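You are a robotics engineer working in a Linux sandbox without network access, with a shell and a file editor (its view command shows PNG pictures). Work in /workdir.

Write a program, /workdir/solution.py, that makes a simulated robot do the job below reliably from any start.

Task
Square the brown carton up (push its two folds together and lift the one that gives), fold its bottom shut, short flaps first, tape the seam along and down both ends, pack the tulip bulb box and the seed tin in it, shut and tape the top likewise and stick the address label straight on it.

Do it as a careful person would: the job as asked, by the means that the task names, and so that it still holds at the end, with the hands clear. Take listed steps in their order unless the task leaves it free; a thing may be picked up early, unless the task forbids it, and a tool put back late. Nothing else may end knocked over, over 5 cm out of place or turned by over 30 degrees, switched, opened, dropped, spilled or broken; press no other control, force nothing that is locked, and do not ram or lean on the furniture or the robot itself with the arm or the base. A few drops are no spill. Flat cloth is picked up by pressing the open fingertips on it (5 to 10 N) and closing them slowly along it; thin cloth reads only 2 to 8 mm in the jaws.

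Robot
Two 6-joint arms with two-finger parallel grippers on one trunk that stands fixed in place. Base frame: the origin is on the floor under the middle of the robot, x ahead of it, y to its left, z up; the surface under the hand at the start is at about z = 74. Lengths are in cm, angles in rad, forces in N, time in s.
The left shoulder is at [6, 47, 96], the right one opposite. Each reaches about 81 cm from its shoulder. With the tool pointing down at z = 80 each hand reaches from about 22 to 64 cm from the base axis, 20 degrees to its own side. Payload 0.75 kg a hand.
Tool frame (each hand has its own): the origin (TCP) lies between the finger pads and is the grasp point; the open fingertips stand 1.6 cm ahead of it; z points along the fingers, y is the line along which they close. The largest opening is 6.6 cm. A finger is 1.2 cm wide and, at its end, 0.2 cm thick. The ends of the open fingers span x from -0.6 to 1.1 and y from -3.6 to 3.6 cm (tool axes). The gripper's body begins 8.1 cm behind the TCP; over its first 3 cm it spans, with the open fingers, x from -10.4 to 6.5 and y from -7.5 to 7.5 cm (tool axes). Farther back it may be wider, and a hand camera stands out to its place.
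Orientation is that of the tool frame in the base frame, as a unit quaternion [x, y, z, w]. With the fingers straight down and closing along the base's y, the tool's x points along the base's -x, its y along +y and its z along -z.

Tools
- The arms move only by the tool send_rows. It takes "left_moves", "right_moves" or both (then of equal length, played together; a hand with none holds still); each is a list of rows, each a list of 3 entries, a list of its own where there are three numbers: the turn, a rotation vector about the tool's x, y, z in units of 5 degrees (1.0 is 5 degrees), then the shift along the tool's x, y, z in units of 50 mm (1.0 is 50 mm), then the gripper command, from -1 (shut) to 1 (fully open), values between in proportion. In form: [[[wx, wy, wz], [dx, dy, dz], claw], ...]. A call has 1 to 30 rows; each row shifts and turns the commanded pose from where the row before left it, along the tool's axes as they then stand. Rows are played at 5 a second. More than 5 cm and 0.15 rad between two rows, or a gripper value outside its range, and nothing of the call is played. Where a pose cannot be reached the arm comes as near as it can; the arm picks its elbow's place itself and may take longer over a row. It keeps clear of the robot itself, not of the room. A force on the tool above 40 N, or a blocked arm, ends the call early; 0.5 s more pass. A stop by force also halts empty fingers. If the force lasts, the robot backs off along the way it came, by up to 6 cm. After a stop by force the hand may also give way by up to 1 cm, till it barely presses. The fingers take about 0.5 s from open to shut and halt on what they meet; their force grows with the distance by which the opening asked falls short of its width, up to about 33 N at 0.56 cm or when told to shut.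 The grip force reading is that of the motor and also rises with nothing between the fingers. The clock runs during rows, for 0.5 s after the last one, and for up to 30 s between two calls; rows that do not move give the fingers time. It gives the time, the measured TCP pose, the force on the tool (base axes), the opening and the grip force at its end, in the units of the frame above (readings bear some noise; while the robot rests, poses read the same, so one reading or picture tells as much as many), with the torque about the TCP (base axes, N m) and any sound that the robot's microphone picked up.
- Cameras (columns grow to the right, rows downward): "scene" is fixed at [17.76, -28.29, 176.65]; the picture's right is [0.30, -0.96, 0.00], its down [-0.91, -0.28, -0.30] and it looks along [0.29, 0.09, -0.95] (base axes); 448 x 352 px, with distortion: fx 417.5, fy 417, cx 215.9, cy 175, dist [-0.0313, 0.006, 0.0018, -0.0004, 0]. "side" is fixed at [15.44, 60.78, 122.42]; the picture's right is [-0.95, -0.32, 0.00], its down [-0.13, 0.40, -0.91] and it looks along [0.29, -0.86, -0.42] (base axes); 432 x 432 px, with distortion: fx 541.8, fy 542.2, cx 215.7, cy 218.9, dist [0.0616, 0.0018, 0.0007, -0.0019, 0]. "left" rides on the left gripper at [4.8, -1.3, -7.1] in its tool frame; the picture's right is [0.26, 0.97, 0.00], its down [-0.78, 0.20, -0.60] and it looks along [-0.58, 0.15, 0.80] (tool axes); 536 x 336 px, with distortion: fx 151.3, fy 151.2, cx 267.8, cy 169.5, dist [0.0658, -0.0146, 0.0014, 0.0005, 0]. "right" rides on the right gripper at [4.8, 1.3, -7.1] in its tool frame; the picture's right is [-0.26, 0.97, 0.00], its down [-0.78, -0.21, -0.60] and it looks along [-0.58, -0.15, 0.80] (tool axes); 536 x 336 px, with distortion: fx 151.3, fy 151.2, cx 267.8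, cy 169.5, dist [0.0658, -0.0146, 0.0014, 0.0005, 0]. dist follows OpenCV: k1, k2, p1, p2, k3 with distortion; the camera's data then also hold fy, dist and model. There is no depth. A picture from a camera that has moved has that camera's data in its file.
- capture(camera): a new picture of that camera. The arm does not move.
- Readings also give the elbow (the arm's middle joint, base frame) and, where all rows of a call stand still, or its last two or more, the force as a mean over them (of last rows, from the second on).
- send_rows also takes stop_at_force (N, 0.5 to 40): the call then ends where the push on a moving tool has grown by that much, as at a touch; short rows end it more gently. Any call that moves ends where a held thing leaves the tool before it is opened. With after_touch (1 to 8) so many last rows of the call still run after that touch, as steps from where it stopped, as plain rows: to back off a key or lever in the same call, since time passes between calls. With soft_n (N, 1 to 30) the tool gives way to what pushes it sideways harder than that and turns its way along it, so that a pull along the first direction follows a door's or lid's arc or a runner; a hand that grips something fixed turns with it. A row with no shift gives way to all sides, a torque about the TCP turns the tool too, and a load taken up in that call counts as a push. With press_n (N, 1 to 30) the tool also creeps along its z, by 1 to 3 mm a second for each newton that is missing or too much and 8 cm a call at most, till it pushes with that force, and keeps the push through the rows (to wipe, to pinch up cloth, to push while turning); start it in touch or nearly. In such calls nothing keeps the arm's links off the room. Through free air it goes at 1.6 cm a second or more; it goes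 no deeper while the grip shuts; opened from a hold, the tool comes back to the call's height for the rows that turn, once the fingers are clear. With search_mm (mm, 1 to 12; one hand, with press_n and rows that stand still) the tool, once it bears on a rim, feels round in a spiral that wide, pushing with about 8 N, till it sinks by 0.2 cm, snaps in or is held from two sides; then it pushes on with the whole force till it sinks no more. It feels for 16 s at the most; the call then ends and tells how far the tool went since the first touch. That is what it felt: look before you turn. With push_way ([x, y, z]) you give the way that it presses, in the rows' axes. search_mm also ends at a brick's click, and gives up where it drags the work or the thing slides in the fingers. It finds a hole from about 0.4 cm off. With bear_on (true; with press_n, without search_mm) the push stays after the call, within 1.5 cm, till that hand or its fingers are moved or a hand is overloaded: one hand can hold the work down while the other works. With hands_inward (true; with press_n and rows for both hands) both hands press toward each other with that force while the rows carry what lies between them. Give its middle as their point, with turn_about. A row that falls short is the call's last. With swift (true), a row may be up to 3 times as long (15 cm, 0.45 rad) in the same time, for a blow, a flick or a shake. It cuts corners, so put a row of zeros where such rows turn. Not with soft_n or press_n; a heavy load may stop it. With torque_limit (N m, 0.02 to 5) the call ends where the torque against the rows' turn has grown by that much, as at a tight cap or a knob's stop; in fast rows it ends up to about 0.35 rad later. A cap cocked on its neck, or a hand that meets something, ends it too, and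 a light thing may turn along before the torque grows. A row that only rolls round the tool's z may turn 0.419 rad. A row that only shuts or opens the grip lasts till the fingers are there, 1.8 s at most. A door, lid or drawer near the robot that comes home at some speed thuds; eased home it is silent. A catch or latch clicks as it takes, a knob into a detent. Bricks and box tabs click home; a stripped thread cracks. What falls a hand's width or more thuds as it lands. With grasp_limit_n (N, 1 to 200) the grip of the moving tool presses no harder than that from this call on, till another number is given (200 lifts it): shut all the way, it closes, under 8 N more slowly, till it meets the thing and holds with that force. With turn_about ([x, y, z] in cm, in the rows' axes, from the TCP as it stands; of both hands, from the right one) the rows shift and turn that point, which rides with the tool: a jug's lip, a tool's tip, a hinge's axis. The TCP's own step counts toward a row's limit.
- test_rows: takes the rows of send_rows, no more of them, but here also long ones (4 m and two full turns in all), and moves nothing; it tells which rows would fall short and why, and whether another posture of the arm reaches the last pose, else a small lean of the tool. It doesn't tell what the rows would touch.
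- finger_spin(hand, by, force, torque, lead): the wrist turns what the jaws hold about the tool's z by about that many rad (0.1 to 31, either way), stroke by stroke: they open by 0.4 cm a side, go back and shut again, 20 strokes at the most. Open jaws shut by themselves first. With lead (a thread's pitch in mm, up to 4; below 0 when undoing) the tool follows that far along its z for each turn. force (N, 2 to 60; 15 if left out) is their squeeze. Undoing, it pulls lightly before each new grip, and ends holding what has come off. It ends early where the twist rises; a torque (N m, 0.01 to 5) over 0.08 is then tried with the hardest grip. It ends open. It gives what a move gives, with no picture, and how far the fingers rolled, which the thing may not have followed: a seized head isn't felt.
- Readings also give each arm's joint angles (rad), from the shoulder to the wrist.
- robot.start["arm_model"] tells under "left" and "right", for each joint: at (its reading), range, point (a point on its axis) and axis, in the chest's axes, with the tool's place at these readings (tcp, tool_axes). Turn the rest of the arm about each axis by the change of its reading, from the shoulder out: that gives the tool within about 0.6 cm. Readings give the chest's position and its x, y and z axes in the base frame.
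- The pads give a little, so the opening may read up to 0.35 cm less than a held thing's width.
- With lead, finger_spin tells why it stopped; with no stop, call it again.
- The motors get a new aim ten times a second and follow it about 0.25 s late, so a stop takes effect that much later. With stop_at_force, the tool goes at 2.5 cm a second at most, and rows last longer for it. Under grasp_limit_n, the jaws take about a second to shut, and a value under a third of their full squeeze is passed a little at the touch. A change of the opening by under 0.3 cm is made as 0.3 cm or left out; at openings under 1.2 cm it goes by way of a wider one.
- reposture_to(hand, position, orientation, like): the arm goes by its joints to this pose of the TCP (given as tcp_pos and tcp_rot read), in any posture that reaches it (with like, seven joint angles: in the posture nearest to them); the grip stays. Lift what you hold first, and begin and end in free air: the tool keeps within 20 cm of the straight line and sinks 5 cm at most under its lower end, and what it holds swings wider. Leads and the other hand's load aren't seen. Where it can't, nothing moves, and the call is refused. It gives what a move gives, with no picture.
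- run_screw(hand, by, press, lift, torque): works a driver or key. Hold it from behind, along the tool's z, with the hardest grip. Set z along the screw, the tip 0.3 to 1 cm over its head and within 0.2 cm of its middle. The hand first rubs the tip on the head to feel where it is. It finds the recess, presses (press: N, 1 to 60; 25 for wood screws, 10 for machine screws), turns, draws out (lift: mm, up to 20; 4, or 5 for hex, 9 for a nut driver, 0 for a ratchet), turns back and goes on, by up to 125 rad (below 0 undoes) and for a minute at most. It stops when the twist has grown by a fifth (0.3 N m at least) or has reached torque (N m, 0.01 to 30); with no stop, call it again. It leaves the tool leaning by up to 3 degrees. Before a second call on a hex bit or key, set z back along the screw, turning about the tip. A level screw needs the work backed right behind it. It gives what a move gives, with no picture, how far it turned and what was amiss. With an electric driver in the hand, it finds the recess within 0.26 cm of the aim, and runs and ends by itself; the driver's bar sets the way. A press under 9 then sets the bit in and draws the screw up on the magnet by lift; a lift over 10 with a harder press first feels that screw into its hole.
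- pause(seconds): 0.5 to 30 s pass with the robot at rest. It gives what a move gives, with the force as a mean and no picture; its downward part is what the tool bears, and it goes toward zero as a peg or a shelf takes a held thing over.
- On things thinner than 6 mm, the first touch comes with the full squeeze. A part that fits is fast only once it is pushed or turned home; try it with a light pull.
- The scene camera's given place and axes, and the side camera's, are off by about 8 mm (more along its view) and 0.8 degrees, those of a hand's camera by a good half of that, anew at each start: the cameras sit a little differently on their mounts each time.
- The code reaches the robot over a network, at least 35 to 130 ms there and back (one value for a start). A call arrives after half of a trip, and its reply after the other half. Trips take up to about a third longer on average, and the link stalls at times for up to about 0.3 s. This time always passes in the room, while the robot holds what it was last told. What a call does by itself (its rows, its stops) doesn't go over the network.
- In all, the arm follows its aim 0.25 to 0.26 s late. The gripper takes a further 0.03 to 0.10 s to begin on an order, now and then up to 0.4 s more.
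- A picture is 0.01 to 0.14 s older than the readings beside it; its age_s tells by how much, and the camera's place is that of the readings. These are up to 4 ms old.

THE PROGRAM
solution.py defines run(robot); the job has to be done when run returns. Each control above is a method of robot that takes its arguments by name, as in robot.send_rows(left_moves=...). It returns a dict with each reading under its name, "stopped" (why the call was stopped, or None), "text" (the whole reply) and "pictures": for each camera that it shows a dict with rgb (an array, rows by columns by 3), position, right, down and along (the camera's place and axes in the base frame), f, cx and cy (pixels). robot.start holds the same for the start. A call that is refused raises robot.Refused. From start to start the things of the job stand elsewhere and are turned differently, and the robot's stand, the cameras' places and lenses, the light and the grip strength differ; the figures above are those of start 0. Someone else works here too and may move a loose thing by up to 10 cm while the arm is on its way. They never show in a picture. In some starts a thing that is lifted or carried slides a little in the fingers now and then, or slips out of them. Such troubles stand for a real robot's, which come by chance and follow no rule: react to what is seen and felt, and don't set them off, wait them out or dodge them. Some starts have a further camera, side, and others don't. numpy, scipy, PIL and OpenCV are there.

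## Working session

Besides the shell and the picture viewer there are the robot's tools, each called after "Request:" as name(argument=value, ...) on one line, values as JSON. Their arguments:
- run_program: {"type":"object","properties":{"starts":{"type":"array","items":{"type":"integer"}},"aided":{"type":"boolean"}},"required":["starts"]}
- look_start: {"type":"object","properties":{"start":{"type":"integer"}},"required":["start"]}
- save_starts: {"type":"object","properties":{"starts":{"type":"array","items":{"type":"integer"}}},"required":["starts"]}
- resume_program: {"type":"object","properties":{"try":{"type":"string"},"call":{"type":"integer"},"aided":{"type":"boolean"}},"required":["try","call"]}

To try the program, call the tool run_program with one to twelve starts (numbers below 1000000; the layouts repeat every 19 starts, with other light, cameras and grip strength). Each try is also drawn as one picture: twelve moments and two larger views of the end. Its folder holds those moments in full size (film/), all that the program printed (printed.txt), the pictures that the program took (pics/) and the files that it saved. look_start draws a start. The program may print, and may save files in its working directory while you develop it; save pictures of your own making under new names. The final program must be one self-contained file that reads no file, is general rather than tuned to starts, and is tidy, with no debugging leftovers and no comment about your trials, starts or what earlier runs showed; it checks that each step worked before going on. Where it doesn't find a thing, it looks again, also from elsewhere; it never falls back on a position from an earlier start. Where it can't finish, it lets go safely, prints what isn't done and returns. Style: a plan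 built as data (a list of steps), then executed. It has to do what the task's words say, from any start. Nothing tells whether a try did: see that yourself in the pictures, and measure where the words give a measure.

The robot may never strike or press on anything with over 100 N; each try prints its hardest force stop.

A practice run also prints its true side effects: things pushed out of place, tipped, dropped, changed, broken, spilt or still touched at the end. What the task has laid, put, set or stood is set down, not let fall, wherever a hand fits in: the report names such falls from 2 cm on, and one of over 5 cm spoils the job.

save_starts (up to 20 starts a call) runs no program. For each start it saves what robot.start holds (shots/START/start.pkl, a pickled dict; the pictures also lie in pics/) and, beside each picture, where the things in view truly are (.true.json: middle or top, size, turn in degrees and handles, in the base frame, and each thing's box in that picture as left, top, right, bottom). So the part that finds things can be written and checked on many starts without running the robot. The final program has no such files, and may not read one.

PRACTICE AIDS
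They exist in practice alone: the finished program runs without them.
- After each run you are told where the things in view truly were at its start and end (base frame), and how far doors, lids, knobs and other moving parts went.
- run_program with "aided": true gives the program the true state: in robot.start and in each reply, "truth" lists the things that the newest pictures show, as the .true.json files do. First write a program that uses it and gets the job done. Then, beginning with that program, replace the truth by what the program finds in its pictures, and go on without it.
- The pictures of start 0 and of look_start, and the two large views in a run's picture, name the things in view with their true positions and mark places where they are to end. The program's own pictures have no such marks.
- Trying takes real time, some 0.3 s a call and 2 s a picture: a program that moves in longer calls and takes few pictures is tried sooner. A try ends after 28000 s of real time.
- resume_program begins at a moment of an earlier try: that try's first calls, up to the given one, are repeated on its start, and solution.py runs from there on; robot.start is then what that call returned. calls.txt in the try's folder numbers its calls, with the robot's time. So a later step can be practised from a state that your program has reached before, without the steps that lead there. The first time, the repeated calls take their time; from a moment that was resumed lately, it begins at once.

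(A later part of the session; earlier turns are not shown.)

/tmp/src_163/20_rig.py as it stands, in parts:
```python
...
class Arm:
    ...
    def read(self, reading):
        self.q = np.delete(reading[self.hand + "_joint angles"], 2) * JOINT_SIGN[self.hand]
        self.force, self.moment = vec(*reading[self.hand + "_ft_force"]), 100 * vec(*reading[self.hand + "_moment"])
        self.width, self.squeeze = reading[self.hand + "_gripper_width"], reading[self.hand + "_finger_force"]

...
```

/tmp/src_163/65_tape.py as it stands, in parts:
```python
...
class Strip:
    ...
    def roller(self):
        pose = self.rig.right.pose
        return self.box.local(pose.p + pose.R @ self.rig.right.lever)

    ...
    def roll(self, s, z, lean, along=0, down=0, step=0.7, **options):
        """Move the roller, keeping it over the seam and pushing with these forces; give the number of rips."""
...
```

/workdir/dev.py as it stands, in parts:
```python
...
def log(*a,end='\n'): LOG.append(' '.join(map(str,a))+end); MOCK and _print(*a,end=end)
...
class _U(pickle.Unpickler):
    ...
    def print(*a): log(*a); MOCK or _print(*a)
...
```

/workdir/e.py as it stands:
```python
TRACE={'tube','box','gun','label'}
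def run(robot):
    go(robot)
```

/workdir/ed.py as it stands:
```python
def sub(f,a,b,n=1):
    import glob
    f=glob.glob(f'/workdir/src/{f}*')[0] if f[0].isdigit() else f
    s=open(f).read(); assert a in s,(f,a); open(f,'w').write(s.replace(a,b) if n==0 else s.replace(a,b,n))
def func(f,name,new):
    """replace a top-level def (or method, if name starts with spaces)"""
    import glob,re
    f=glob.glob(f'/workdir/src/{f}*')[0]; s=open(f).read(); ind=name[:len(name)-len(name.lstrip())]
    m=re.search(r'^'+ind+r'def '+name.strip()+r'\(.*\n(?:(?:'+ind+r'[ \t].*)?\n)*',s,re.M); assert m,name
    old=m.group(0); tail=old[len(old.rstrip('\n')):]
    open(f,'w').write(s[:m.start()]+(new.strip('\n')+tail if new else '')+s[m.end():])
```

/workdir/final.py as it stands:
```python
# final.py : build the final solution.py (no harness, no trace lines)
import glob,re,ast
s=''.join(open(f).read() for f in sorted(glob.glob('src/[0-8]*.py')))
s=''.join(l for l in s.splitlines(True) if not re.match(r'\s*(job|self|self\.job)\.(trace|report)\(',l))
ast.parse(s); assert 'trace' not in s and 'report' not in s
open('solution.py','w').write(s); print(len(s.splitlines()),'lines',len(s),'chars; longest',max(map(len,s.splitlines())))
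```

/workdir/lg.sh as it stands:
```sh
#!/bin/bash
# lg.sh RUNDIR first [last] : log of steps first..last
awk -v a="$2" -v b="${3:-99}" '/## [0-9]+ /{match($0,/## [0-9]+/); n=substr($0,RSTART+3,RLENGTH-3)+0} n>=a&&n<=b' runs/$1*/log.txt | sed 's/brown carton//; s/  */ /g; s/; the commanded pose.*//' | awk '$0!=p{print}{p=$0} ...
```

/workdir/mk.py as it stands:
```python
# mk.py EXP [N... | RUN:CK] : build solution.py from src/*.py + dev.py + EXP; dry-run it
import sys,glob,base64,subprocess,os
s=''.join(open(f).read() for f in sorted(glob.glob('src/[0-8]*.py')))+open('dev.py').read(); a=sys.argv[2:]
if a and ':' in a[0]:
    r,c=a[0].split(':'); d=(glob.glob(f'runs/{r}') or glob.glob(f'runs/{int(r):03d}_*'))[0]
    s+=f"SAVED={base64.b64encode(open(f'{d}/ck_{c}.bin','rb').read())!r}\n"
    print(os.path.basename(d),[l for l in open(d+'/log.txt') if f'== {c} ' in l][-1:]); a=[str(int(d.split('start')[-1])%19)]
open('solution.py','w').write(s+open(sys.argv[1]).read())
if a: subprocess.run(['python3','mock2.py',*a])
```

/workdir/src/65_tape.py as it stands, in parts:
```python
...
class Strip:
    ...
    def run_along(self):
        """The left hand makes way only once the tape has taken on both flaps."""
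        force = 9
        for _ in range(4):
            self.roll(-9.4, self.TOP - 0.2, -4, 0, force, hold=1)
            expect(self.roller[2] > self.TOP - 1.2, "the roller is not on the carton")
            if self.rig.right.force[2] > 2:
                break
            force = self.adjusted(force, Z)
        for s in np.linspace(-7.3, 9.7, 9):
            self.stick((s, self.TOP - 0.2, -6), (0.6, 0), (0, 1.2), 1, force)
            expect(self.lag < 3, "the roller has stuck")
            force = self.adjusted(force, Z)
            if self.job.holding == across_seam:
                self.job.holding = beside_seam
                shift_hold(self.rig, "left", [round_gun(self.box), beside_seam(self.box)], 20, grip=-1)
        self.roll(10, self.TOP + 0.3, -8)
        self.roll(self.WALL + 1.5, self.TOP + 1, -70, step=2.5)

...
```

```bash
cd /workdir && awk '{print $2,$4}' runs/163_start386/calls.txt | awk '$1>560 && $1<1870 {if($2==p){n++}else{if(p)printf "%s:%s x%d | ",t,substr(p,1,3),n; p=$2;n=1;t=$1}}END{print t,p,n}' | fold -w 200 | sed -n 1,40p; cat src/85_steps.py | sed -n 150,304p
```

```text
560.6:sen x4 | 566.8:rep x1 | 566.9:cap x1 | 569.4:sen x2 | 570.5:cap x1 | 572.5:sen x9 | 607.0:cap x2 | 613.6:sen x70 | 713.8:cap x1 | 714.6:sen x9 | 728.3:cap x1 | 730.3:sen x7 | 746.4:cap x2 | 748.
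2:sen x2 | 753.9:cap x2 | 760.6:sen x40 | 823.7:rep x1 | 824.5:sen x8 | 841.3:cap x1 | 843.2:sen x1 | 846.4:rep x1 | 850.6:sen x17 | 883.8:rep x1 | 888.4:sen x2 | 889.5:cap x1 | 891.2:sen x5 | 896.6:c
ap x1 | 898.1:sen x12 | 921.9:cap x1 | 923.6:sen x5 | 929.6:cap x1 | 931.1:sen x14 | 956.7:cap x1 | 958.3:sen x17 | 988.8:cap x1 | 992.8:sen x13 | 1012.2:cap x1 | 1013.9:sen x15 | 1038.3:cap x1 | 1039
.9:sen x37 | 1109.1:cap x1 | 1113.6:sen x20 | 1135.8:cap x1 | 1136.6:sen x8 | 1149.2:cap x1 | 1151.4:sen x13 | 1172.2:rep x1 | 1172.3:cap x1 | 1175.0:sen x2 | 1176.1:cap x1 | 1178.2:sen x11 | 1208.6:r
ep x1 | 1208.7:cap x1 | 1211.2:sen x2 | 1212.3:cap x1 | 1214.4:sen x16 | 1257.8:rep x1 | 1257.9:cap x1 | 1260.6:sen x2 | 1261.8:cap x1 | 1263.8:sen x8 | 1291.1:rep x1 | 1291.2:cap x1 | 1293.8:sen x2 |
 1294.9:cap x1 | 1296.9:sen x8 | 1324.8:cap x2 | 1331.5:sen x73 | 1435.5:cap x1 | 1436.3:sen x10 | 1451.0:cap x1 | 1453.0:sen x8 | 1469.9:cap x2 | 1471.8:sen x2 | 1477.1:cap x2 | 1483.8:sen x71 | 1586
.3:cap x1 | 1587.2:sen x10 | 1601.8:cap x1 | 1603.8:sen x8 | 1620.7:cap x2 | 1627.4:sen x69 | 1727.0:cap x1 | 1727.8:sen x8 | 1740.4:cap x1 | 1742.5:sen x8 | 1759.8:cap x2 | 1761.7:sen x2 | 1767.0:cap
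 x2 | 1773.7:sen x57 | 1860.7 reposture_to 1
        job.find_gun()
        free_gun(job)
    if not job.held and not job.gun_at_home:
        job.rig.left.grip = 1
        job.rig.fly(left=shifted(across_seam(job.box), 3 * Z))
        take_gun(job)
        job.rig.park("left")
    if job.held:
        return_gun(job)
        job.find_gun()
    expect(job.gun_at_home, "the tape gun is out of place")
    job.find_box(job.box, SHUT)


def turn_carton(job):
    if job.flaps == SHUT:
        bring_carton(job, "bottom", 3.5 if job.attempt == 0 else 1)
        turn_over(job)
    job.find_box(job.box, OPEN)


def pack_item(job, item):
    def contents():
        return job.cover("card", job.box.moved(z=-3), LONG - 0.5, WIDE - 0.5)[1]

    def inside():
        job.find_box(job.box, OPEN)
        return (contents() > job.filled + item.length * item.width / 2.2
                or box_block(job.box).distance(job.find_item(item).p, level=True) < 0)

    if not inside():
        room = job.box.world(sheet(both_ways(LONG), both_ways(WIDE), -5))
        if item_strain(job, item, job.items[item], room) > 3:
            move_item(job, item, waiting_place(job, item, room))
            job.find_item(item)
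        pack(job, item)
        expect(inside(), f"the {item.name} is not in the carton")
    job.filled = contents()


def clear_feeder(job):
    job.find_label()
    job.places["labelling"] = labelling_place(job)
    job.trace("az", job.box.local(job.places["labelling"].p), job.places["labelling"].yaw - job.box.yaw)
    bring_carton(job, "labelling", 1.8)


def fetch_label(job):
    job.find_label()
    grips = label_grips(job)
    grip = min(grips, key=lambda grip: label_strain(job, job.box, *grip))
    job.trace("az", grip[:2], label_strain(job, job.box, *grip), grip[3], job.rig.left.posture(to_label(job.label, *grip[:2]) + to_carton(job.box, grip[0]))[0])
    take_label(job, *grip[:2])
    ahead = Place(tip_of(job.rig.left.pose), job.box.yaw).moved(4, 0, -2)
    expect(job.cover("metal", ahead, 3, 4)[0] > 8, "the label is not in the fingers")


def label_carton(job):
    stick_label(job)
    job.find_box(job.box, SHUT)
    label, _ = job.find("label", lambda picture: locate([picture], label_shape, job.box.moved(t=LABEL_SIDE)), 0.5)
    expect(abs(label.yaw - job.box.yaw) < 10, "the label is not straight")


# back: how many steps to repeat before a new try; vital: whether the later steps depend on this one
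Step = namedtuple("Step", "what action details tries back vital", defaults=((), 1, 0, True))

PLAN = [
    Step("calibrate the arms", calibrate, tries=2),
    Step("find the things", take_stock, tries=2),
    Step("stand the tulip bulb box out of the way", clear_way, (TULIPS,), 4),
    Step("stand the seed tin out of the way", clear_way, (TIN,), 4),
    Step("slide the flat carton to where there is room", place_carton, tries=7),
    Step("push the folds together and lift one", open_carton, tries=12),
    Step("square the carton up", square_carton, tries=4),
    Step("stand the carton bottom up", raise_carton, tries=3),
    Step("fold the bottom's short flaps", fold_short_flaps, ("bottom",), 4),
    Step("fold the bottom's far long flap", fold_first_long_flap, ("bottom",), 4),
    Step("fold the bottom's near long flap", fold_second_long_flap, tries=3, back=1),
    Step("take the tape gun", fetch_gun, tries=8),
    Step("tape the bottom", tape_seam, tries=4, back=2),
    Step("put the tape gun back", put_gun_back, tries=8),
    Step("turn the carton over", turn_carton, tries=3),
    Step("pack the tulip bulb box", pack_item, (TULIPS,), 5),
    Step("pack the seed tin", pack_item, (TIN,), 5),
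    Step("slide the carton to where both arms reach it", bring_carton, ("top",), 2),
    Step("fold the top's short flaps", fold_short_flaps, ("top",), 3),
    Step("fold the top's far long flap", fold_first_long_flap, ("top",), 4),
    Step("fold the top's near long flap", fold_second_long_flap, tries=3, back=1),
    Step("take the tape gun again", fetch_gun, tries=8),
    Step("tape the top", tape_seam, tries=4, back=2),
    Step("put the tape gun back again", put_gun_back, tries=4, vital=False),
    Step("make room at the label feeder", clear_feeder, tries=2),
    Step("peel the label off the feeder", fetch_label, tries=3),
    Step("stick the label on", label_carton),
]


def back_off(rig, arm):
    """Take the load off the fingers, whether they squeeze or spread, and draw them back."""
    if arm.grip < grip_for(arm.width - 0.15):
        rig.jaws(**{arm.hand: 1})
    elif grip_for(arm.width) < arm.grip < 1:
        rig.jaws(**{arm.hand: grip_for(arm.width / 2)})
    back = shifted(arm.target, 2 * Z - 5 * arm.target.R[:, 2])
    if not arm.parked and arm.leeway(arm.goal, [arm.target, back]) > 0:
        rig.move(**{arm.hand: back}, step=1.5)


def let_go(job, hands):
    """Stop pushing, lay the gun down and take the hands clear; tell whether that worked."""
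    rig = job.rig
    for _ in range(3):
        try:
            if job.held and 1.5 < rig.right.width < 4.5:
                return_gun(job)
            job.held = None
            rig.right.bear()
            rig.play({hand: [rig.arms[hand].q] * 3 for hand in hands}, push=dict.fromkeys(hands, 0 * Z))
            for hand in hands:
                back_off(rig, rig.arms[hand])
            rig.park(*hands)
            return True
        except (Trouble, rig.robot.Refused) as trouble:
            print(f"Trouble with letting go: {trouble}")
    return False


def carry_out(job, plan, done=0):
    """Work through the plan; give the steps that are not done."""
    failures, skipped = [0] * len(plan), []
    while done < len(plan):
        step, job.attempt = plan[done], failures[done]
        job.trace("step", done)
        try:
            step.action(job, *step.details)
            done += 1
        except (Trouble, ValueError, job.rig.robot.Refused) as trouble:
            print(f"Trouble with '{step.what}': {trouble}")
            failures[done] += 1
            spent = failures[done] == step.tries
            if not let_go(job, HANDS[bool(job.holding):]) or spent and step.vital:
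                let_go(job, HANDS)
                break
            skipped += [step] * spent
            done += 1 if spent else -step.back
    return skipped + plan[done:]


def run(robot):
    undone = carry_out(Job(robot), PLAN)
    if undone:
        print("Not done:", "; ".join(step.what for step in undone))
    else:
        print("The carton is packed, taped and labelled.")
```

Request:
run_program(starts=[386], aided=true)

```text
start 386: the program ran to its end; ended at 1797 s after 1293 calls; force stops 0; side effects: none; picture: runs/164_start386/film.png
truly, at the start (base frame, cm): brown carton middle [36.5, -21.0, 74.2], turned -82.0 degrees; tulip bulb box middle [28.7, 4.3, 77.5], turned -4.0 degrees; brown carton inside top [32.1, -21.6, 81.8], turned -82.0 degrees; seed tin middle [24.1, 14.9, 77.7], turned 22.0 degrees; address label middle [47.0, 12.0, 81.5], turned -66.0 degrees; label feeder middle [49.3, 13.1, 77.7], turned -66.0 degrees; brown carton left wall middle [36.1, -18.0, 74.8], turned to 2.0 degrees (shut 90.0, open 0.0); brown carton left bottom flap middle [27.7, -19.2, 74.8], turned to 0.0 degrees (shut 90.0, open 0.0); brown carton front bottom flap middle [27.7, -22.2, 74.2], turned to 0.0 degrees (shut 90.0, open 0.0); brown carton back wall middle [38.6, -35.8, 75.1], turned to 178.0 degrees (shut 90.0, open 0.0); brown carton back bottom flap middle [29.8, -37.0, 75.1], turned to 0.0 degrees (shut 90.0, open 0.0); brown carton left top flap middle [44.5, -16.8, 74.8], turned to 0.0 degrees (shut 90.0, open 0.0); brown carton front top flap middle [45.3, -19.7, 74.2], turned to 0.0 degrees (shut 90.0, open 0.0); brown carton right wall middle [39.0, -38.8, 74.4], turned to 2.0 degrees (shut 90.0, open 0.0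); brown carton right bottom flap middle [30.6, -40.0, 74.4], turned to -0.0 degrees (shut 90.0, open 0.0); brown carton back top flap middle [47.4, -34.6, 75.1], turned to 0.0 degrees (shut 90.0, open 0.0)
truly, at the end (base frame, cm): brown carton middle [45.2, -6.3, 79.2], turned -60.0 degrees; tulip bulb box middle [38.5, -10.4, 77.8], turned 27.0 degrees; brown carton inside top [38.5, -10.1, 74.8], turned -60.0 degrees; seed tin middle [37.0, -4.8, 78.5], turned 104.0 degrees; address label middle [47.0, 12.0, 81.5], turned -66.0 degrees; red tape gun middle [38.0, -55.1, 76.9], turned -2.0 degrees
truly, parts that move: brown carton left wall turns from 90 (shut) to 0 (open) degrees: 2 at the start, 2 to 135 on the way, 88.5 at the end; brown carton left bottom flap turns from 90 (shut) to 0 (open) degrees: 0 at the start, 0 to 96.4 on the way, 89.7 at the end; brown carton front bottom flap turns from 90 (shut) to 0 (open) degrees: 0 at the start, -0.4 to 90.3 on the way, 90 at the end; brown carton back wall turns from 90 (shut) to 0 (open) degrees: 178 at the start, 45 to 178 on the way, 91.5 at the end; brown carton back bottom flap turns from 90 (shut) to 0 (open) degrees: 0 at the start, -11.2 to 90.4 on the way, 90 at the end; brown carton left top flap turns from 90 (shut) to 0 (open) degrees: 0 at the start, -1.4 to 98.6 on the way, 90 at the end; brown carton front top flap turns from 90 (shut) to 0 (open) degrees: 0 at the start, 0 to 90.7 on the way, 90.3 at the end; brown carton right wall turns from 90 (shut) to 0 (open) degrees: 2 at the start, 2 to 135 on the way, 88.5 at the end
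Trouble with 'tape the bottom': the tape does not stick
Trouble with 'tape the bottom': the tape does not stick
Trouble with 'tape the top': the tape does not stick
Trouble with 'tape the top': the tape does not stick
Trouble with 'tape the top': the tape does not stick
```

```bash
cd /workdir; W=150 ./lg.sh 164_start386 11 12 | head -110
```

```text
## 11 take the tape gun
 see standing carton (37.1,-11.1,-59) [ 1.2 90. 90. 90. 90. -0.2 0.1] m=0.78 #290 | backB=90 frontB=90 frontT=3 leftB=90 leftW=88 rightB=90 c=[ 36.6 -
 see tape gun (29.5,-56.4,-3) [-0. -0.] m=0.74 #290
 see held [32. 0.4 0.4 0.2 1. 0.3] m=0.51 #300 true 33.2 [0.2 1. 0.3] roller err [-0.1 -0.1 0.4]
== 12 call 300 t 503
## 12 tape the bottom
 [-14. -0. -5.] [-13.7 0.1 -5.8] [-7. 8. -1.] 2.16 true [-13.7 -0.7 -5.6] lean -0 Mz 5
 [-12.6 -0. -5. ] [-12.6 -0. -5. ] [-6. 8. -0.] 2.16 true [-12.6 -0.6 -4.8] lean -1 Mz 7
RIP [-9.9 -0. -5. ] [-10.1 -0. -4.9] [-13. 7. -2.] 2.31 true [-12.4 -0.1 -5. ] lean -4 Mz -73
 [-9.9 -0. -4.5] [-10.1 0. -4.1] [-4. 0. -7.] 2.31 true [-12.5 -0. -4.2] lean -4 Mz -67
RIP [-9.9 -0. -3.9] [-10.1 0.2 -3.4] [-4. -3. -8.] 2.31 true [-12.5 0.3 -3.5] lean -5 Mz -62
RIP [-8.9 -0.1 -1.2] [-10.1 -0.2 -0.3] [-4. -4. -8.] 2.31 true [-12.4 -0.2 -0.3] lean -5 Mz -83
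RIP [-11.3 -0. -0.3] [-10.5 0.5 0.3] [ 4. -6. -8.] 2.25 true [-12.3 0.5 0.2] lean -5 Mz -2
 [-11.5 -0.3 2. ] [-11.3 -0.2 2.6] [ 3. -5. -8.] 2.18 true [-11.7 -0.1 2.6] lean -4 Mz 7
 [-9. -0.2 2. ] [-9. -0.1 2.2] [-6. 9. 1.] 2.18 true [-9.2 0.2 2. ] lean -4 Mz 10
RIP [-9.4 -0.1 1.2] [-9. -0. 1.6] [-4. 6. 7.] 2.18 true [-9.2 0.2 1.4] lean -3 Mz 18
RIP [-7.3 -0.1 1.2] [-6.7 0. 1.6] [-4. 6. 6.] 2.16 true [-6.7 0.1 1.4] lean -4 Mz 1
RIP [-5.2 -0.1 1.2] [-4.5 0.1 1.6] [-4. 6. 6.] 2.16 true [-4.5 0.4 1.4] lean -4 Mz 3
RIP [-3. -0.2 1.2] [-2.2 -0.1 1.5] [-3. 4. 5.] 2.16 true [-2.2 0.3 1.3] lean -4 Mz 7
RIP [-0.9 -0.1 1.2] [-0.3 0.1 1.5] [-3. 6. 5.] 2.16 true [-0.3 0.4 1.4] lean -4 Mz 6
RIP [ 1.2 -0.2 1.2] [ 2. -0. 1.5] [-2. 6. 6.] 2.16 true [2. 0.3 1.5] lean -4 Mz 6
RIP [ 3.3 -0.1 1.2] [ 4.2 -0.1 1.5] [-2. 5. 5.] 2.16 true [4. 0.4 1.3] lean -4 Mz 4
RIP [ 5.4 -0.1 1.2] [6.4 0. 1.5] [-1. 6. 6.] 2.16 true [6.3 0.3 1.4] lean -4 Mz 9
RIP [ 7.6 -0.1 1.2] [ 8.6 -0. 1.5] [-2. 6. 5.] 2.16 true [8.5 0.4 1.4] lean -4 Mz 7
 [ 9.7 -0.1 1.2] [11.2 -0.5 1. ] [-0. 3. -2.] 2.16 true [10.9 -0. 1. ] lean -3 Mz 9
 [10.3 0.1 1.2] [12.2 -0.3 1. ] [-1. -1. -4.] 2.16 true [12.1 0.2 0.9] lean -3 Mz 7
 [10.3 0.3 2.4] [10.6 0.4 3. ] [ 0. -6. -9.] 2.16 true [10.6 0.9 2.9] lean -5 Mz 4
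 [10.3 -1.3 2.4] [10.5 -1.2 3. ] [-0. 7. -1.] 2.16 true [10.4 -0.9 2.8] lean -5 Mz 10
 [10.3 -1.4 1.2] [11.9 -2.1 0.2] [-0. 7. 0.] 2.16 true [11.9 -1.7 0.1] lean -3 Mz 2
 [10.3 -1.1 2.4] [10.7 -1.1 2.9] [ 0. -5. -8.] 2.16 true [10.8 -0.6 2.9] lean -4 Mz 7
 [10.3 1.6 2.4] [10.3 1.6 2.9] [-1. -6. -8.] 2.16 true [10.2 2. 2.8] lean -5 Mz 6
 [10.3 1.5 1.2] [12. 0.9 -0.1] [-1. 5. -0.] 2.16 true [11.8 1.5 -0.2] lean -3 Mz 3
 [10.3 1.7 2.4] [10.6 1.7 2.9] [ 1. -6. -8.] 2.16 true [10.2 2.2 2.3] lean -5 Mz 6
 [10.3 -2.8 2.4] [10.6 -2.8 2.9] [ 1. 7. -1.] 2.16 true [10.5 -2.2 2.2] lean -5 Mz 10
 [10.3 -3. 1.2] [12. -3.7 0.3] [-0. 4. -3.] 2.16 true [11.9 -3.4 -0.3] lean -3 Mz 5
 [10.3 -2.6 2.4] [10.8 -2.7 2.9] [ 1. -4. -9.] 2.16 true [10.4 -2.3 2.3] lean -5 Mz 3
 [10.3 3.2 2.4] [10.4 3.2 2.9] [ 0. -6. -9.] 2.16 true [10.2 3.6 2.2] lean -5 Mz 5
 [10.3 3.1 1.2] [12.2 2.5 -0.3] [-0. 2. -4.] 2.18 true [12.3 3. -0.9] lean -2 Mz 4
Trouble with 'tape the bottom': the tape does not stick
## 11 take the tape gun
 see standing carton (37.2,-11.1,-59) [ 1.2 90. 90. 90. 90. -0. 0.1] m=0.70 #412 | backB=90 frontB=90 frontT=3 leftB=90 leftW=88 rightB=90 c=[ 36.6 -1
 see tape gun (30.3,-56.7,-1) [-0. -0.] m=0.71 #412
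 see held [36. 0.7 0.4 0.1 1.1 0. ] m=0.52 #422 true 37.2 [0.4 0.9 0.3] roller err [ 0. -0.1 0.4]
## 12 tape the bottom
 [-14. -0. -5.] [-14. -0.1 -5.7] [-6. 8. -1.] 2.16 true [-14.1 -0.8 -5.5] lean -1 Mz 5
 [-12.6 0.1 -5. ] [-12.7 0.1 -4.8] [-6. 8. -0.] 2.16 true [-12.6 -0.5 -4.7] lean -1 Mz 6
RIP [-9.9 -0. -5. ] [-10. 0.1 -4.9] [-10. 5. -3.] 2.31 true [-12.4 0.3 -5.1] lean -4 Mz -70
 [-9.9 -0.1 -4.5] [-9.9 0.1 -4. ] [-4. -0. -7.] 2.31 true [-12.5 0.4 -4.1] lean -5 Mz -62
RIP [-9.9 -0.1 -3.9] [-9.9 0.2 -3.2] [-4. -0. -8.] 2.31 true [-12.5 0.5 -3.4] lean -5 Mz -58
RIP [-8.9 -0.2 -1.2] [-9.9 -0.3 -0.9] [-7. 1. -8.] 2.31 true [-12.5 -0. -1.1] lean -5 Mz -81
 [-11.3 -0.1 -0.3] [-10.4 0.4 0.3] [ 3. -5. -8.] 2.25 true [-12.2 0.7 0.2] lean -5 Mz -8
 [-11.5 -0.3 2. ] [-11.8 -0.4 2.5] [ 3. -5. -8.] 2.18 true [-12.1 0.3 2.5] lean -4 Mz 8
 [-9. -0.1 2. ] [-9.1 -0. 2.2] [-6. 8. 1.] 2.18 true [-9.5 0.3 2.1] lean -4 Mz 10
RIP [-9.4 -0.1 1.2] [-9.2 -0.1 1.5] [-1. 3. 0.] 2.18 true [-9.4 0.4 1.4] lean -3 Mz 5
 [-9.4 -0.1 1.2] [-9.2 -0. 1.4] [-1. -0. 1.] 2.18 true [-9.6 0.2 1.3] lean -4 Mz 8
 [-9.4 -0.1 1.2] [-9.1 -0. 1.4] [-1. 3. 2.] 2.16 true [-9.3 0.3 1.4] lean -3 Mz 1
RIP [-7.3 -0.1 1.2] [-6.6 0.1 1.4] [-4. 5. 9.] 2.16 true [-6.9 0.4 1.4] lean -4 Mz 1
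RIP [-5.2 -0.1 1.2] [-4.5 0.1 1.4] [-3. 5. 6.] 2.16 true [-4.6 0.5 1.4] lean -4 Mz 1
RIP [-3.1 -0.1 1.2] [-2.3 0.1 1.4] [-3. 5. 7.] 2.16 true [-2.6 0.3 1.4] lean -4 Mz 3
RIP [-0.9 -0.2 1.2] [-0.1 -0. 1.3] [-3. 5. 6.] 2.16 true [-0.3 0.5 1.4] lean -4 Mz 10
RIP [ 1.2 -0.1 1.2] [ 2.1 -0.1 1.3] [-3. 5. 6.] 2.16 true [2. 0.4 1.5] lean -4 Mz 8
RIP [ 3.3 -0.1 1.2] [ 4.2 -0.1 1.4] [-3. 5. 5.] 2.16 true [4.1 0.4 1.5] lean -4 Mz 9
RIP [ 5.5 -0.1 1.2] [ 6.5 -0. 1.3] [-1. 5. 6.] 2.16 true [6.1 0.5 1.4] lean -4 Mz 5
RIP [ 7.6 -0.1 1.2] [8.7 0.1 1.3] [-2. 5. 4.] 2.16 true [8.3 0.7 1.3] lean -4 Mz 6
 [ 9.7 -0.1 1.2] [11.4 -0.4 0.7] [ 1. 4. -1.] 2.18 true [11.3 0.1 0.8] lean -3 Mz 7
 [10.3 0.1 1.2] [12.3 -0.6 0.5] [ 0. -2. -4.] 2.16 true [11.9 0. 0.6] lean -3 Mz 4
 [10.3 0.4 2.4] [10.5 0.5 2.8] [-0. -5. -8.] 2.16 true [10.3 0.8 2.9] lean -5 Mz 7
 [10.3 -1.2 2.4] [10.4 -1.1 2.9] [ 1. 6. -1.] 2.16 true [10. -0.4 3. ] lean -6 Mz 12
 [10.3 -1.4 1.2] [12.1 -2.4 -0.1] [-0. 4. -1.] 2.16 true [12. -1.8 -0. ] lean -2 Mz 0
 [10.3 -0.9 2.4] [10.4 -0.9 2.9] [ 0. -4. -8.] 2.16 true [10.3 -0.3 3. ] lean -5 Mz 9
 [10.3 1.6 2.4] [10.2 1.5 2.8] [ 1. -6. -7.] 2.16 true [9.9 2.1 2.9] lean -5 Mz 9
 [10.3 1.5 1.2] [12.2 0.6 -0. ] [ 0. 1. -2.] 2.16 true [11.9 1.2 0.1] lean -3 Mz 2
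 [10.3 1.9 2.4] [10.4 2.2 2.7] [-0. -5. -8.] 2.16 true [10.1 2.6 2.8] lean -5 Mz 7
 [10.3 -2.9 2.4] [10.3 -2.7 2.8] [ 0. 6. -0.] 2.16 true [ 9.9 -2.3 2.9] lean -5 Mz 8
 [10.3 -3. 1.2] [12.2 -4. 0.1] [-1. 4. -0.] 2.16 true [11.9 -3.4 0.2] lean -2 Mz 8
 [10.3 -2.5 2.4] [10.7 -2.5 2.9] [ 1. -4. -9.] 2.16 true [10.5 -2. 3. ] lean -5 Mz 11
 [10.3 3.2 2.4] [10.2 3.2 2.9] [ 0. -6. -8.] 2.16 true [9.9 3.8 2.9] lean -5 Mz 9
 [10.3 3.1 1.2] [12.5 2.2 -0.3] [ 1. 3. -1.] 2.16 true [12.1 2.9 -0.2] lean -3 Mz 5
Trouble with 'tape the bottom': the tape does not stick
## 11 take the tape gun
 see standing carton (37.2,-11.1,-59) [ 0.9 90. 90. 90. 90. -0.2 0.1] m=0.70 #535 | backB=90 frontB=90 frontT=3 leftB=90 leftW=88 rightB=90 c=[ 36.6 -
 see tape gun (29.3,-56.8,-0) [-0. -0.] m=0.67 #535
 see held [31.9 0.4 0.4 0. 0.8 0.2] m=0.51 #545 true 32.5 [0.1 0.9 0.1] roller err [ 0.1 -0.3 0.3]
## 12 tape the bottom
 [-14. 0. -5.] [-13.7 -0. -5.8] [-6. 7. -1.] 2.16 true [-13.7 -0.5 -5.4] lean -1 Mz 5
 [-12.6 0. -5. ] [-12.5 -0.1 -5.4] [-6. 7. -1.] 2.16 true [-12.5 -0.8 -5. ] lean -1 Mz 6
 [-9.9 0. -5. ] [-10.2 -0.1 -5.3] [-11. 8. -2.] 2.31 true [-12.4 -0.1 -5.3] lean -4 Mz -75
RIP [-9.9 0.1 -4.5] [-10.2 -0. -4.6] [-4. -1. -8.] 2.31 true [-12.3 0.2 -4.6] lean -4 Mz -68
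RIP [-9.9 0.1 -3.9] [-10.2 0.1 -3.5] [-3. -3. -7.] 2.31 true [-12.4 0.2 -3.5] lean -4 Mz -68
RIP [-8.9 0. -1.2] [-10.1 -0.2 -0.8] [-3. -5. -9.] 2.31 true [-12.5 -0.1 -0.8] lean -5 Mz -83
 [-11.3 0.1 -0.3] [-10.5 0.4 -0.1] [ 3. -5. -8.] 2.27 true [-12.4 0.5 -0.1] lean -5 Mz -3
 [-11.5 -0.1 2. ] [-11.5 -0.1 1.8] [ 3. -5. -9.] 2.18 true [-11.8 0.2 1.9] lean -4 Mz 7
 [-9. -0. 2.] [-9.1 -0.1 1.8] [-6. 9. 2.] 2.18 true [-9.3 0.3 1.8] lean -4 Mz 3
RIP [-9.4 -0. 1.2] [-9.1 0. 1.3] [-5. 7. 7.] 2.18 true [-9.4 0.2 1.4] lean -3 Mz 13
RIP [-7.3 -0. 1.2] [-6.6 0.2 1.2] [-4. 6. 7.] 2.18 true [-6.8 0.3 1.4] lean -4 Mz 1
RIP [-5.2 -0.1 1.2] [-4.5 0. 1.3] [-3. 6. 8.] 2.18 true [-4.6 0.2 1.4] lean -4 Mz 11
RIP [-3. -0.1 1.2] [-2.4 -0.1 1.2] [-3. 6. 6.] 2.18 true [-2.6 0.2 1.4] lean -4 Mz 6
RIP [-0.9 -0.1 1.2] [-0.3 0.1 1.2] [-4. 7. 6.] 2.18 true [-0.6 0.2 1.4] lean -4 Mz 4
RIP [ 1.2 -0.1 1.2] [ 1.8 -0. 1.3] [-2. 6. 6.] 2.18 true [1.7 0.3 1.4] lean -4 Mz 5
RIP [ 3.3 -0.1 1.2] [4. 0. 1.2] [-2. 6. 4.] 2.18 true [3.8 0.3 1.4] lean -4 Mz 9
RIP [ 5.5 -0.1 1.2] [ 6.1 -0.2 1.2] [-1. 6. 4.] 2.18 true [6. 0.2 1.4] lean -4 Mz 5
RIP [ 7.6 -0. 1.2] [ 8.3 -0. 1.2] [-2. 5. 6.] 2.18 true [8. 0.3 1.4] lean -4 Mz 6
RIP [ 9.7 -0. 1.2] [11. -0.3 0.9] [-0. 3. -2.] 2.18 true [10.9 0.1 1.2] lean -3 Mz 12
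 [10. 0.1 1.7] [10.1 0.1 1.7] [-0. 0. -6.] 2.16 true [10. 0.3 2. ] lean -7 Mz 4
 [13.6 0.1 2.4] [13.7 0.3 2.2] [-3. -3. -4.] 2.18 true [13.6 1. 1.5] lean -68 Mz 20
 [13.8 -0.1 -0.3] [13.5 0.2 -0.6] [-4. -3. -3.] 2.18 true [13.3 0.7 -1.5] lean -87 Mz 18
RIP [12.1 -0.2 -0.3] [11.8 0.2 -0.8] [13. 5. -7.] 2.18 true [11.5 0.6 -1.9] lean -88 Mz 24
 [12.1 -0.3 -0.9] [11.7 -0. -1.2] [ 8. 1. -3.] 2.18 true [11.6 0.7 -2.5] lean -86 Mz 25
 [12.1 -0.3 -1.5] [11.7 -0.2 -1.9] [ 5. -0. -1.] 2.21 true [11.5 0.6 -3.3] lean -86 Mz 30
RIP [12.1 -0.6 -2.1] [11.5 -0.4 -2.7] [ 7. 1. -2.] 2.25 true [11.5 0.6 -4.7] lean -85 Mz 33
```

```bash
cd /workdir && cat > t99.py <<'E'
import re,glob,sys,numpy as np
R=[]
for f in sorted(sum([glob.glob(f'runs/{r}_start*/log.txt') for r in sys.argv[1:]],[])):
    t=open(f).read()
    for m in re.finditer(r'## (\d+) tape the (\w+).*?\n(.*?)(?=## \d+ |\Z)',t,re.S):
        L=[l for l in m.group(3).split('\n') if 'Mz' in l]
        if len(L)<12 or 'true' not in L[0]: continue
        A=[[list(map(float,x.split())) for x in re.findall(r'\[([^\]]*)\]',l)] for l in L]
        k=[i for i,a in enumerate(A) if abs(a[0][0]-9.7)<0.06 and a[0][2]>1]
        if not k: continue
        k=k[0]
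        R.append((A[k-1][3][0],A[k-1][1][0],'RIP' in L[k],A[k][3][0],A[k][1][0],A[k][3][2],A[k][2][2],'RIP' in L[k+1],f.split('/')[1][:3]+':'+f.split('/')[1][9:]+m.group(2)[0]))
print('true7.6 read7.6 | rip true9.7 read z Fz nextrip')
for r in sorted(R): print(*r)
E
python3 t99.py 154 155 156 157 158 159 160 161 162 164
```

```text
true7.6 read7.6 | rip true9.7 read z Fz nextrip
7.2 7.3 True 9.4 9.5 1.3 5.0 False 158:279t
7.3 7.7 True 9.7 9.8 1.4 5.0 False 158:222b
7.4 7.4 True 9.7 9.9 1.3 4.0 False 158:327t
7.4 7.7 True 9.8 9.9 1.4 5.0 False 158:327b
7.6 7.1 True 9.8 9.3 1.3 4.0 False 158:100t
7.7 7.4 True 9.7 9.4 1.4 6.0 False 158:100b
7.7 7.4 True 9.9 9.5 1.3 4.0 False 158:108t
7.8 7.2 True 10.1 9.4 1.4 4.0 False 158:241t
7.8 7.6 True 10.0 9.7 1.4 6.0 False 158:241b
8.0 7.6 True 10.8 9.8 1.3 6.0 False 158:222t
8.0 7.7 True 10.2 9.7 1.4 6.0 False 158:336t
8.0 7.7 True 10.4 10.1 1.3 6.0 False 158:336b
8.0 8.3 True 10.9 11.0 1.2 -2.0 False 164:386b
8.0 8.3 True 10.9 11.2 0.8 -3.0 False 164:386t
8.1 7.8 True 10.2 9.9 1.4 5.0 False 158:279b
8.2 7.7 True 10.5 9.9 1.4 6.0 False 158:108b
8.2 7.7 True 10.6 10.2 1.3 1.0 False 158:319b
8.2 8.5 False 10.9 11.4 0.7 -2.0 False 164:386t
8.3 7.7 True 10.3 9.8 1.4 5.0 False 158:108b
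8.3 8.5 False 10.8 11.1 0.9 -2.0 False 164:386t
8.3 8.7 False 11.3 11.4 0.8 -1.0 False 164:386b
8.5 8.6 False 10.9 11.2 1.0 -2.0 False 164:386b
8.6 8.7 False 11.4 11.4 0.7 -2.0 False 164:386t
8.8 8.1 True 11.5 10.7 1.1 -2.0 False 158:319b
8.8 8.3 True 11.4 11.2 1.0 -1.0 False 158:319b
8.9 8.4 True 11.7 11.1 0.8 -3.0 False 158:319t
```

```bash
cd /workdir && cat > p_.py <<'E'
from ed import *
sub('65',"for s in np.linspace(-7.3, 9.7, 9):","for s in np.linspace(-7.3, 7.6, 8):")
sub('65',"""        self.roll(10, self.TOP + 0.3, -8)
""","""        ahead = max(self.roller[0] - self.stage[0], 0)  # a roller that runs ahead may have laid the last piece already
        for s in (9.7, 10.3):
            if self.roll(s - ahead, self.TOP - 0.2, -6, 1, force):
                break
        self.roll(10, self.TOP + 0.3, -8)
""")
E
python3 p_.py && W=150 ./lg.sh 164_start386 22 23 | tail -42; cat ma.sh
```

```text
 [10.3 -1.1 2.4] [10.5 -0.9 3. ] [-0. -3. -7.] 2.16 true [10.5 -0.9 3. ] lean -5 Mz 10
 [10.3 1.5 2.4] [10.3 1.5 2.7] [ 0. -5. -7.] 2.16 true [10. 1.8 2.7] lean -5 Mz 10
 [10.3 1.4 1.2] [12.1 0.5 -0.3] [ 1. -1. -4.] 2.16 true [12. 0.7 -0.3] lean -3 Mz 8
 [10.3 1.9 2.4] [10.6 2. 2.5] [-0. -5. -7.] 2.16 true [10.3 2. 2.5] lean -5 Mz 9
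 [10.3 -2.9 2.4] [10.3 -2.7 2.8] [-0. 6. -2.] 2.16 true [10.2 -2.6 2.7] lean -5 Mz 4
 [10.3 -3. 1.2] [11.9 -3.7 0.4] [-1. 2. -1.] 2.16 true [11.7 -3.7 0.3] lean -3 Mz 1
 [10.3 -2.6 2.4] [10.5 -2.4 3.1] [-0. -3. -7.] 2.16 true [10.3 -2.3 3. ] lean -5 Mz 6
 [10.3 3.1 2.4] [10.3 3. 2.7] [-1. -7. -7.] 2.16 true [10. 3.2 2.6] lean -5 Mz 2
 [10.3 3.1 1.2] [12.1 2.3 -0.2] [-0. 1. -1.] 2.16 true [11.9 2.4 -0.3] lean -3 Mz 2
Trouble with 'tape the top': the tape does not stick
## 22 tape the top
 [-14. -0. -5.] [-13.8 -0.7 -5.7] [-6. 7. -2.] 2.18 true [-13.6 -1.3 -5.5] lean -1 Mz 7
 [-12.6 0.3 -5. ] [-12.7 0.1 -5.6] [-7. 8. -2.] 2.18 true [-12.3 -0.7 -5.2] lean -0 Mz 5
RIP [-9.9 0.3 -5. ] [-10.1 -0. -5.4] [-10. 8. -4.] 2.31 true [-12.6 -0.5 -5.3] lean -4 Mz -77
SNAP, RIP [-9.9 0.3 -4.5] [-10.1 0.1 -4.8] [-6. -0. -8.] 2.31 true [-12.5 -0.3 -4.8] lean -4 Mz -66
 [-9.9 0.3 -3.9] [-10.1 0.2 -4. ] [-7. 1. -8.] 2.31 true [-12.4 -0.3 -4.1] lean -4 Mz -72
RIP [-8.9 0.2 -1.2] [-10.1 -0.1 -1.3] [-8. 1. -9.] 2.31 true [-12.4 -0.5 -1.3] lean -5 Mz -77
 [-11.3 0.3 -0.3] [-10.8 0.5 0.3] [ 2. -5. -6.] 2.25 true [-12.1 0.1 0.3] lean -4 Mz -4
 [-11.5 0. 2. ] [-11.5 -0.2 1.8] [-1. 1. -6.] 2.18 true [-11.7 -0.3 2. ] lean -3 Mz 8
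 [-9. 0.1 2. ] [-9. -0. 1.7] [-4. 8. -1.] 2.18 true [-9.4 -0. 1.7] lean -4 Mz 5
RIP [-9.4 0.1 1.2] [-9.1 0. 1.2] [-3. 5. 6.] 2.18 true [-9.2 -0.3 1.3] lean -3 Mz 16
RIP [-7.3 0.1 1.2] [-6.7 0.3 1.2] [-4. 5. 5.] 2.16 true [-6.9 -0.1 1.3] lean -4 Mz 6
RIP [-5.2 -0. 1.2] [-4.5 -0. 1.2] [-4. 5. 6.] 2.16 true [-4.4 -0.3 1.3] lean -4 Mz 6
RIP [-3.1 -0. 1.2] [-2.4 0.1 1.2] [-3. 6. 4.] 2.16 true [-2.5 -0.1 1.3] lean -4 Mz 1
RIP [-0.9 -0. 1.2] [-0.2 -0.1 1.1] [-2. 5. 5.] 2.16 true [-0.4 -0.2 1.3] lean -4 Mz 2
RIP [1.2 0. 1.2] [ 2. -0. 1.2] [-2. 6. 5.] 2.16 true [ 1.9 -0.2 1.3] lean -4 Mz 5
RIP [3.3 0. 1.2] [ 4. -0. 1.1] [-2. 6. 6.] 2.16 true [ 4. -0.2 1.3] lean -4 Mz 6
RIP [5.4 0. 1.2] [ 6.2 -0.1 1.2] [-2. 4. 5.] 2.16 true [ 6.1 -0.2 1.3] lean -4 Mz 4
RIP [7.6 0.1 1.2] [ 8.3 -0. 1.1] [-1. 5. 5.] 2.16 true [ 8. -0.2 1.3] lean -4 Mz 6
RIP [9.7 0.1 1.2] [11.2 -0.3 0.7] [ 0. 3. -3.] 2.16 true [10.9 -0.3 0.8] lean -4 Mz 5
 [10. 0.2 1.7] [10. 0.2 1.7] [-1. 1. -7.] 2.16 true [9.8 0. 1.9] lean -7 Mz 5
 [13.6 0.2 2.4] [14.1 0.3 2.2] [-5. -5. -4.] 2.18 true [14. 0.3 1.6] lean -68 Mz 19
 [13.8 0. -0.3] [13.9 -0.1 -0.8] [-6. -5. -2.] 2.18 true [13.7 0.2 -1.6] lean -87 Mz 25
RIP [12.1 0.1 -0.3] [11.8 -0.1 -0.8] [11. 5. -8.] 2.18 true [11.5 0. -2. ] lean -87 Mz 27
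RIP [12.1 0.1 -0.9] [11.7 0. -1. ] [-0. -5. -1.] 2.18 true [11.5 0.4 -2.3] lean -86 Mz 33
RIP [12.1 0.1 -1.5] [11.4 -0.1 -2.1] [ 2. -3. -1.] 2.27 true [11.5 0.5 -4.6] lean -83 Mz 36
SNAP, RIP, SNAP, RIP [11.6 0.1 -3. ] [ 9.9 0.2 -2.7] [ 5. 6. -5.] 2.29 true [11.7 0.6 -4.4] lean -44 Mz 22
SNAP == 23 call 1284 t 1779
## 23 put the tape gun back again
 see tape gun (29.6,-57.3,-1) [-0. -0.] m=0.70 #1293 err [ 1. -0.8] 1
 see standing carton (39.0,-10.6,-60) [-1. 90. 90. 90. 90. 0. 0.] m=0.89 #1293 | wall [-0.7 7.5 -5.2] -0.1
== 24 call 1293 t 1797
#!/bin/bash
export OMP_NUM_THREADS=1 OPENBLAS_NUM_THREADS=1
python3 mock2.py 0 1 2 3 4 5 6 7 8 9 > /tmp/m1.txt 2>&1 &
python3 mock2.py 10 11 12 13 14 15 16 17 18 > /tmp/m2.txt 2>&1; wait; cat /tmp/m1.txt /tmp/m2.txt | sed "s/'//g; s/leaflet \[.*\]))\]//; s/calls //; s/rows //"
```

```bash
cd /workdir && python3 mk.py e.py && export OMP_NUM_THREADS=1 && (python3 mock2.py 6 > /tmp/m1.txt 2>&1 & python3 mock2.py 13 > /tmp/m2.txt 2>&1; wait; cut -c1-200 /tmp/m1.txt /tmp/m2.txt) && python3 final.py && python3 unused.py | head -3; rm -rf /tmp/src_165; cp -r src /tmp/src_165; cp solution.py /tmp/solution_165.py; grep -n "def run_along" -A 26 solution.py
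```

```text
6 calls 446 rows 3176 20s {'7.stand_carton r stand': 0.3}
13 calls 449 rows 3213 20s {'7.stand_carton r room2': 0.0, '7.stand_carton r mount': -1.7, '19.stroke l room1': 0.02, '20.shift_hold l room1': 0.01, '22.shift_hold l room1': 0.01}
2662 lines 124561 chars; longest 132
unused defs ['run', '__init__', '__init__', '__init__', '__init__', '__init__', '__init__', '__init__', '__init__', '__init__']
attrs set()
unused in search {'points'}
1787:    def run_along(self):
1788-        """The left hand makes way only once the tape has taken on both flaps."""
1789-        force = 9
1790-        for _ in range(4):
1791-            self.roll(-9.4, self.TOP - 0.2, -4, 0, force, hold=1)
1792-            expect(self.roller[2] > self.TOP - 1.2, "the roller is not on the carton")
1793-            if self.rig.right.force[2] > 2:
1794-                break
1795-            force = self.adjusted(force, Z)
1796-        for s in np.linspace(-7.3, 7.6, 8):
1797-            self.stick((s, self.TOP - 0.2, -6), (0.6, 0), (0, 1.2), 1, force)
1798-            expect(self.lag < 3, "the roller has stuck")
1799-            force = self.adjusted(force, Z)
1800-            if self.job.holding == across_seam:
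1801-                self.job.holding = beside_seam
1802-                shift_hold(self.rig, "left", [round_gun(self.box), beside_seam(self.box)], 20, grip=-1)
1803-        ahead = max(self.roller[0] - self.stage[0], 0)  # a roller that runs ahead may have laid the last piece already
1804-        for s in (9.7, 10.3):
1805-            if self.roll(s - ahead, self.TOP - 0.2, -6, 1, force):
1806-                break
1807-        self.roll(10, self.TOP + 0.3, -8)
1808-        self.roll(self.WALL + 1.5, self.TOP + 1, -70, step=2.5)
1809-
1810-    def finish(self):
1811-        """Where the gun gives way in the pinch, the roller runs down and aside, so fast that the rips are heard as one."""
1812-        z, force, rips = self.lag - 1.3, 8, 0
1813-        self.roll(self.WALL + 1.7, z, -90, step=2)
```

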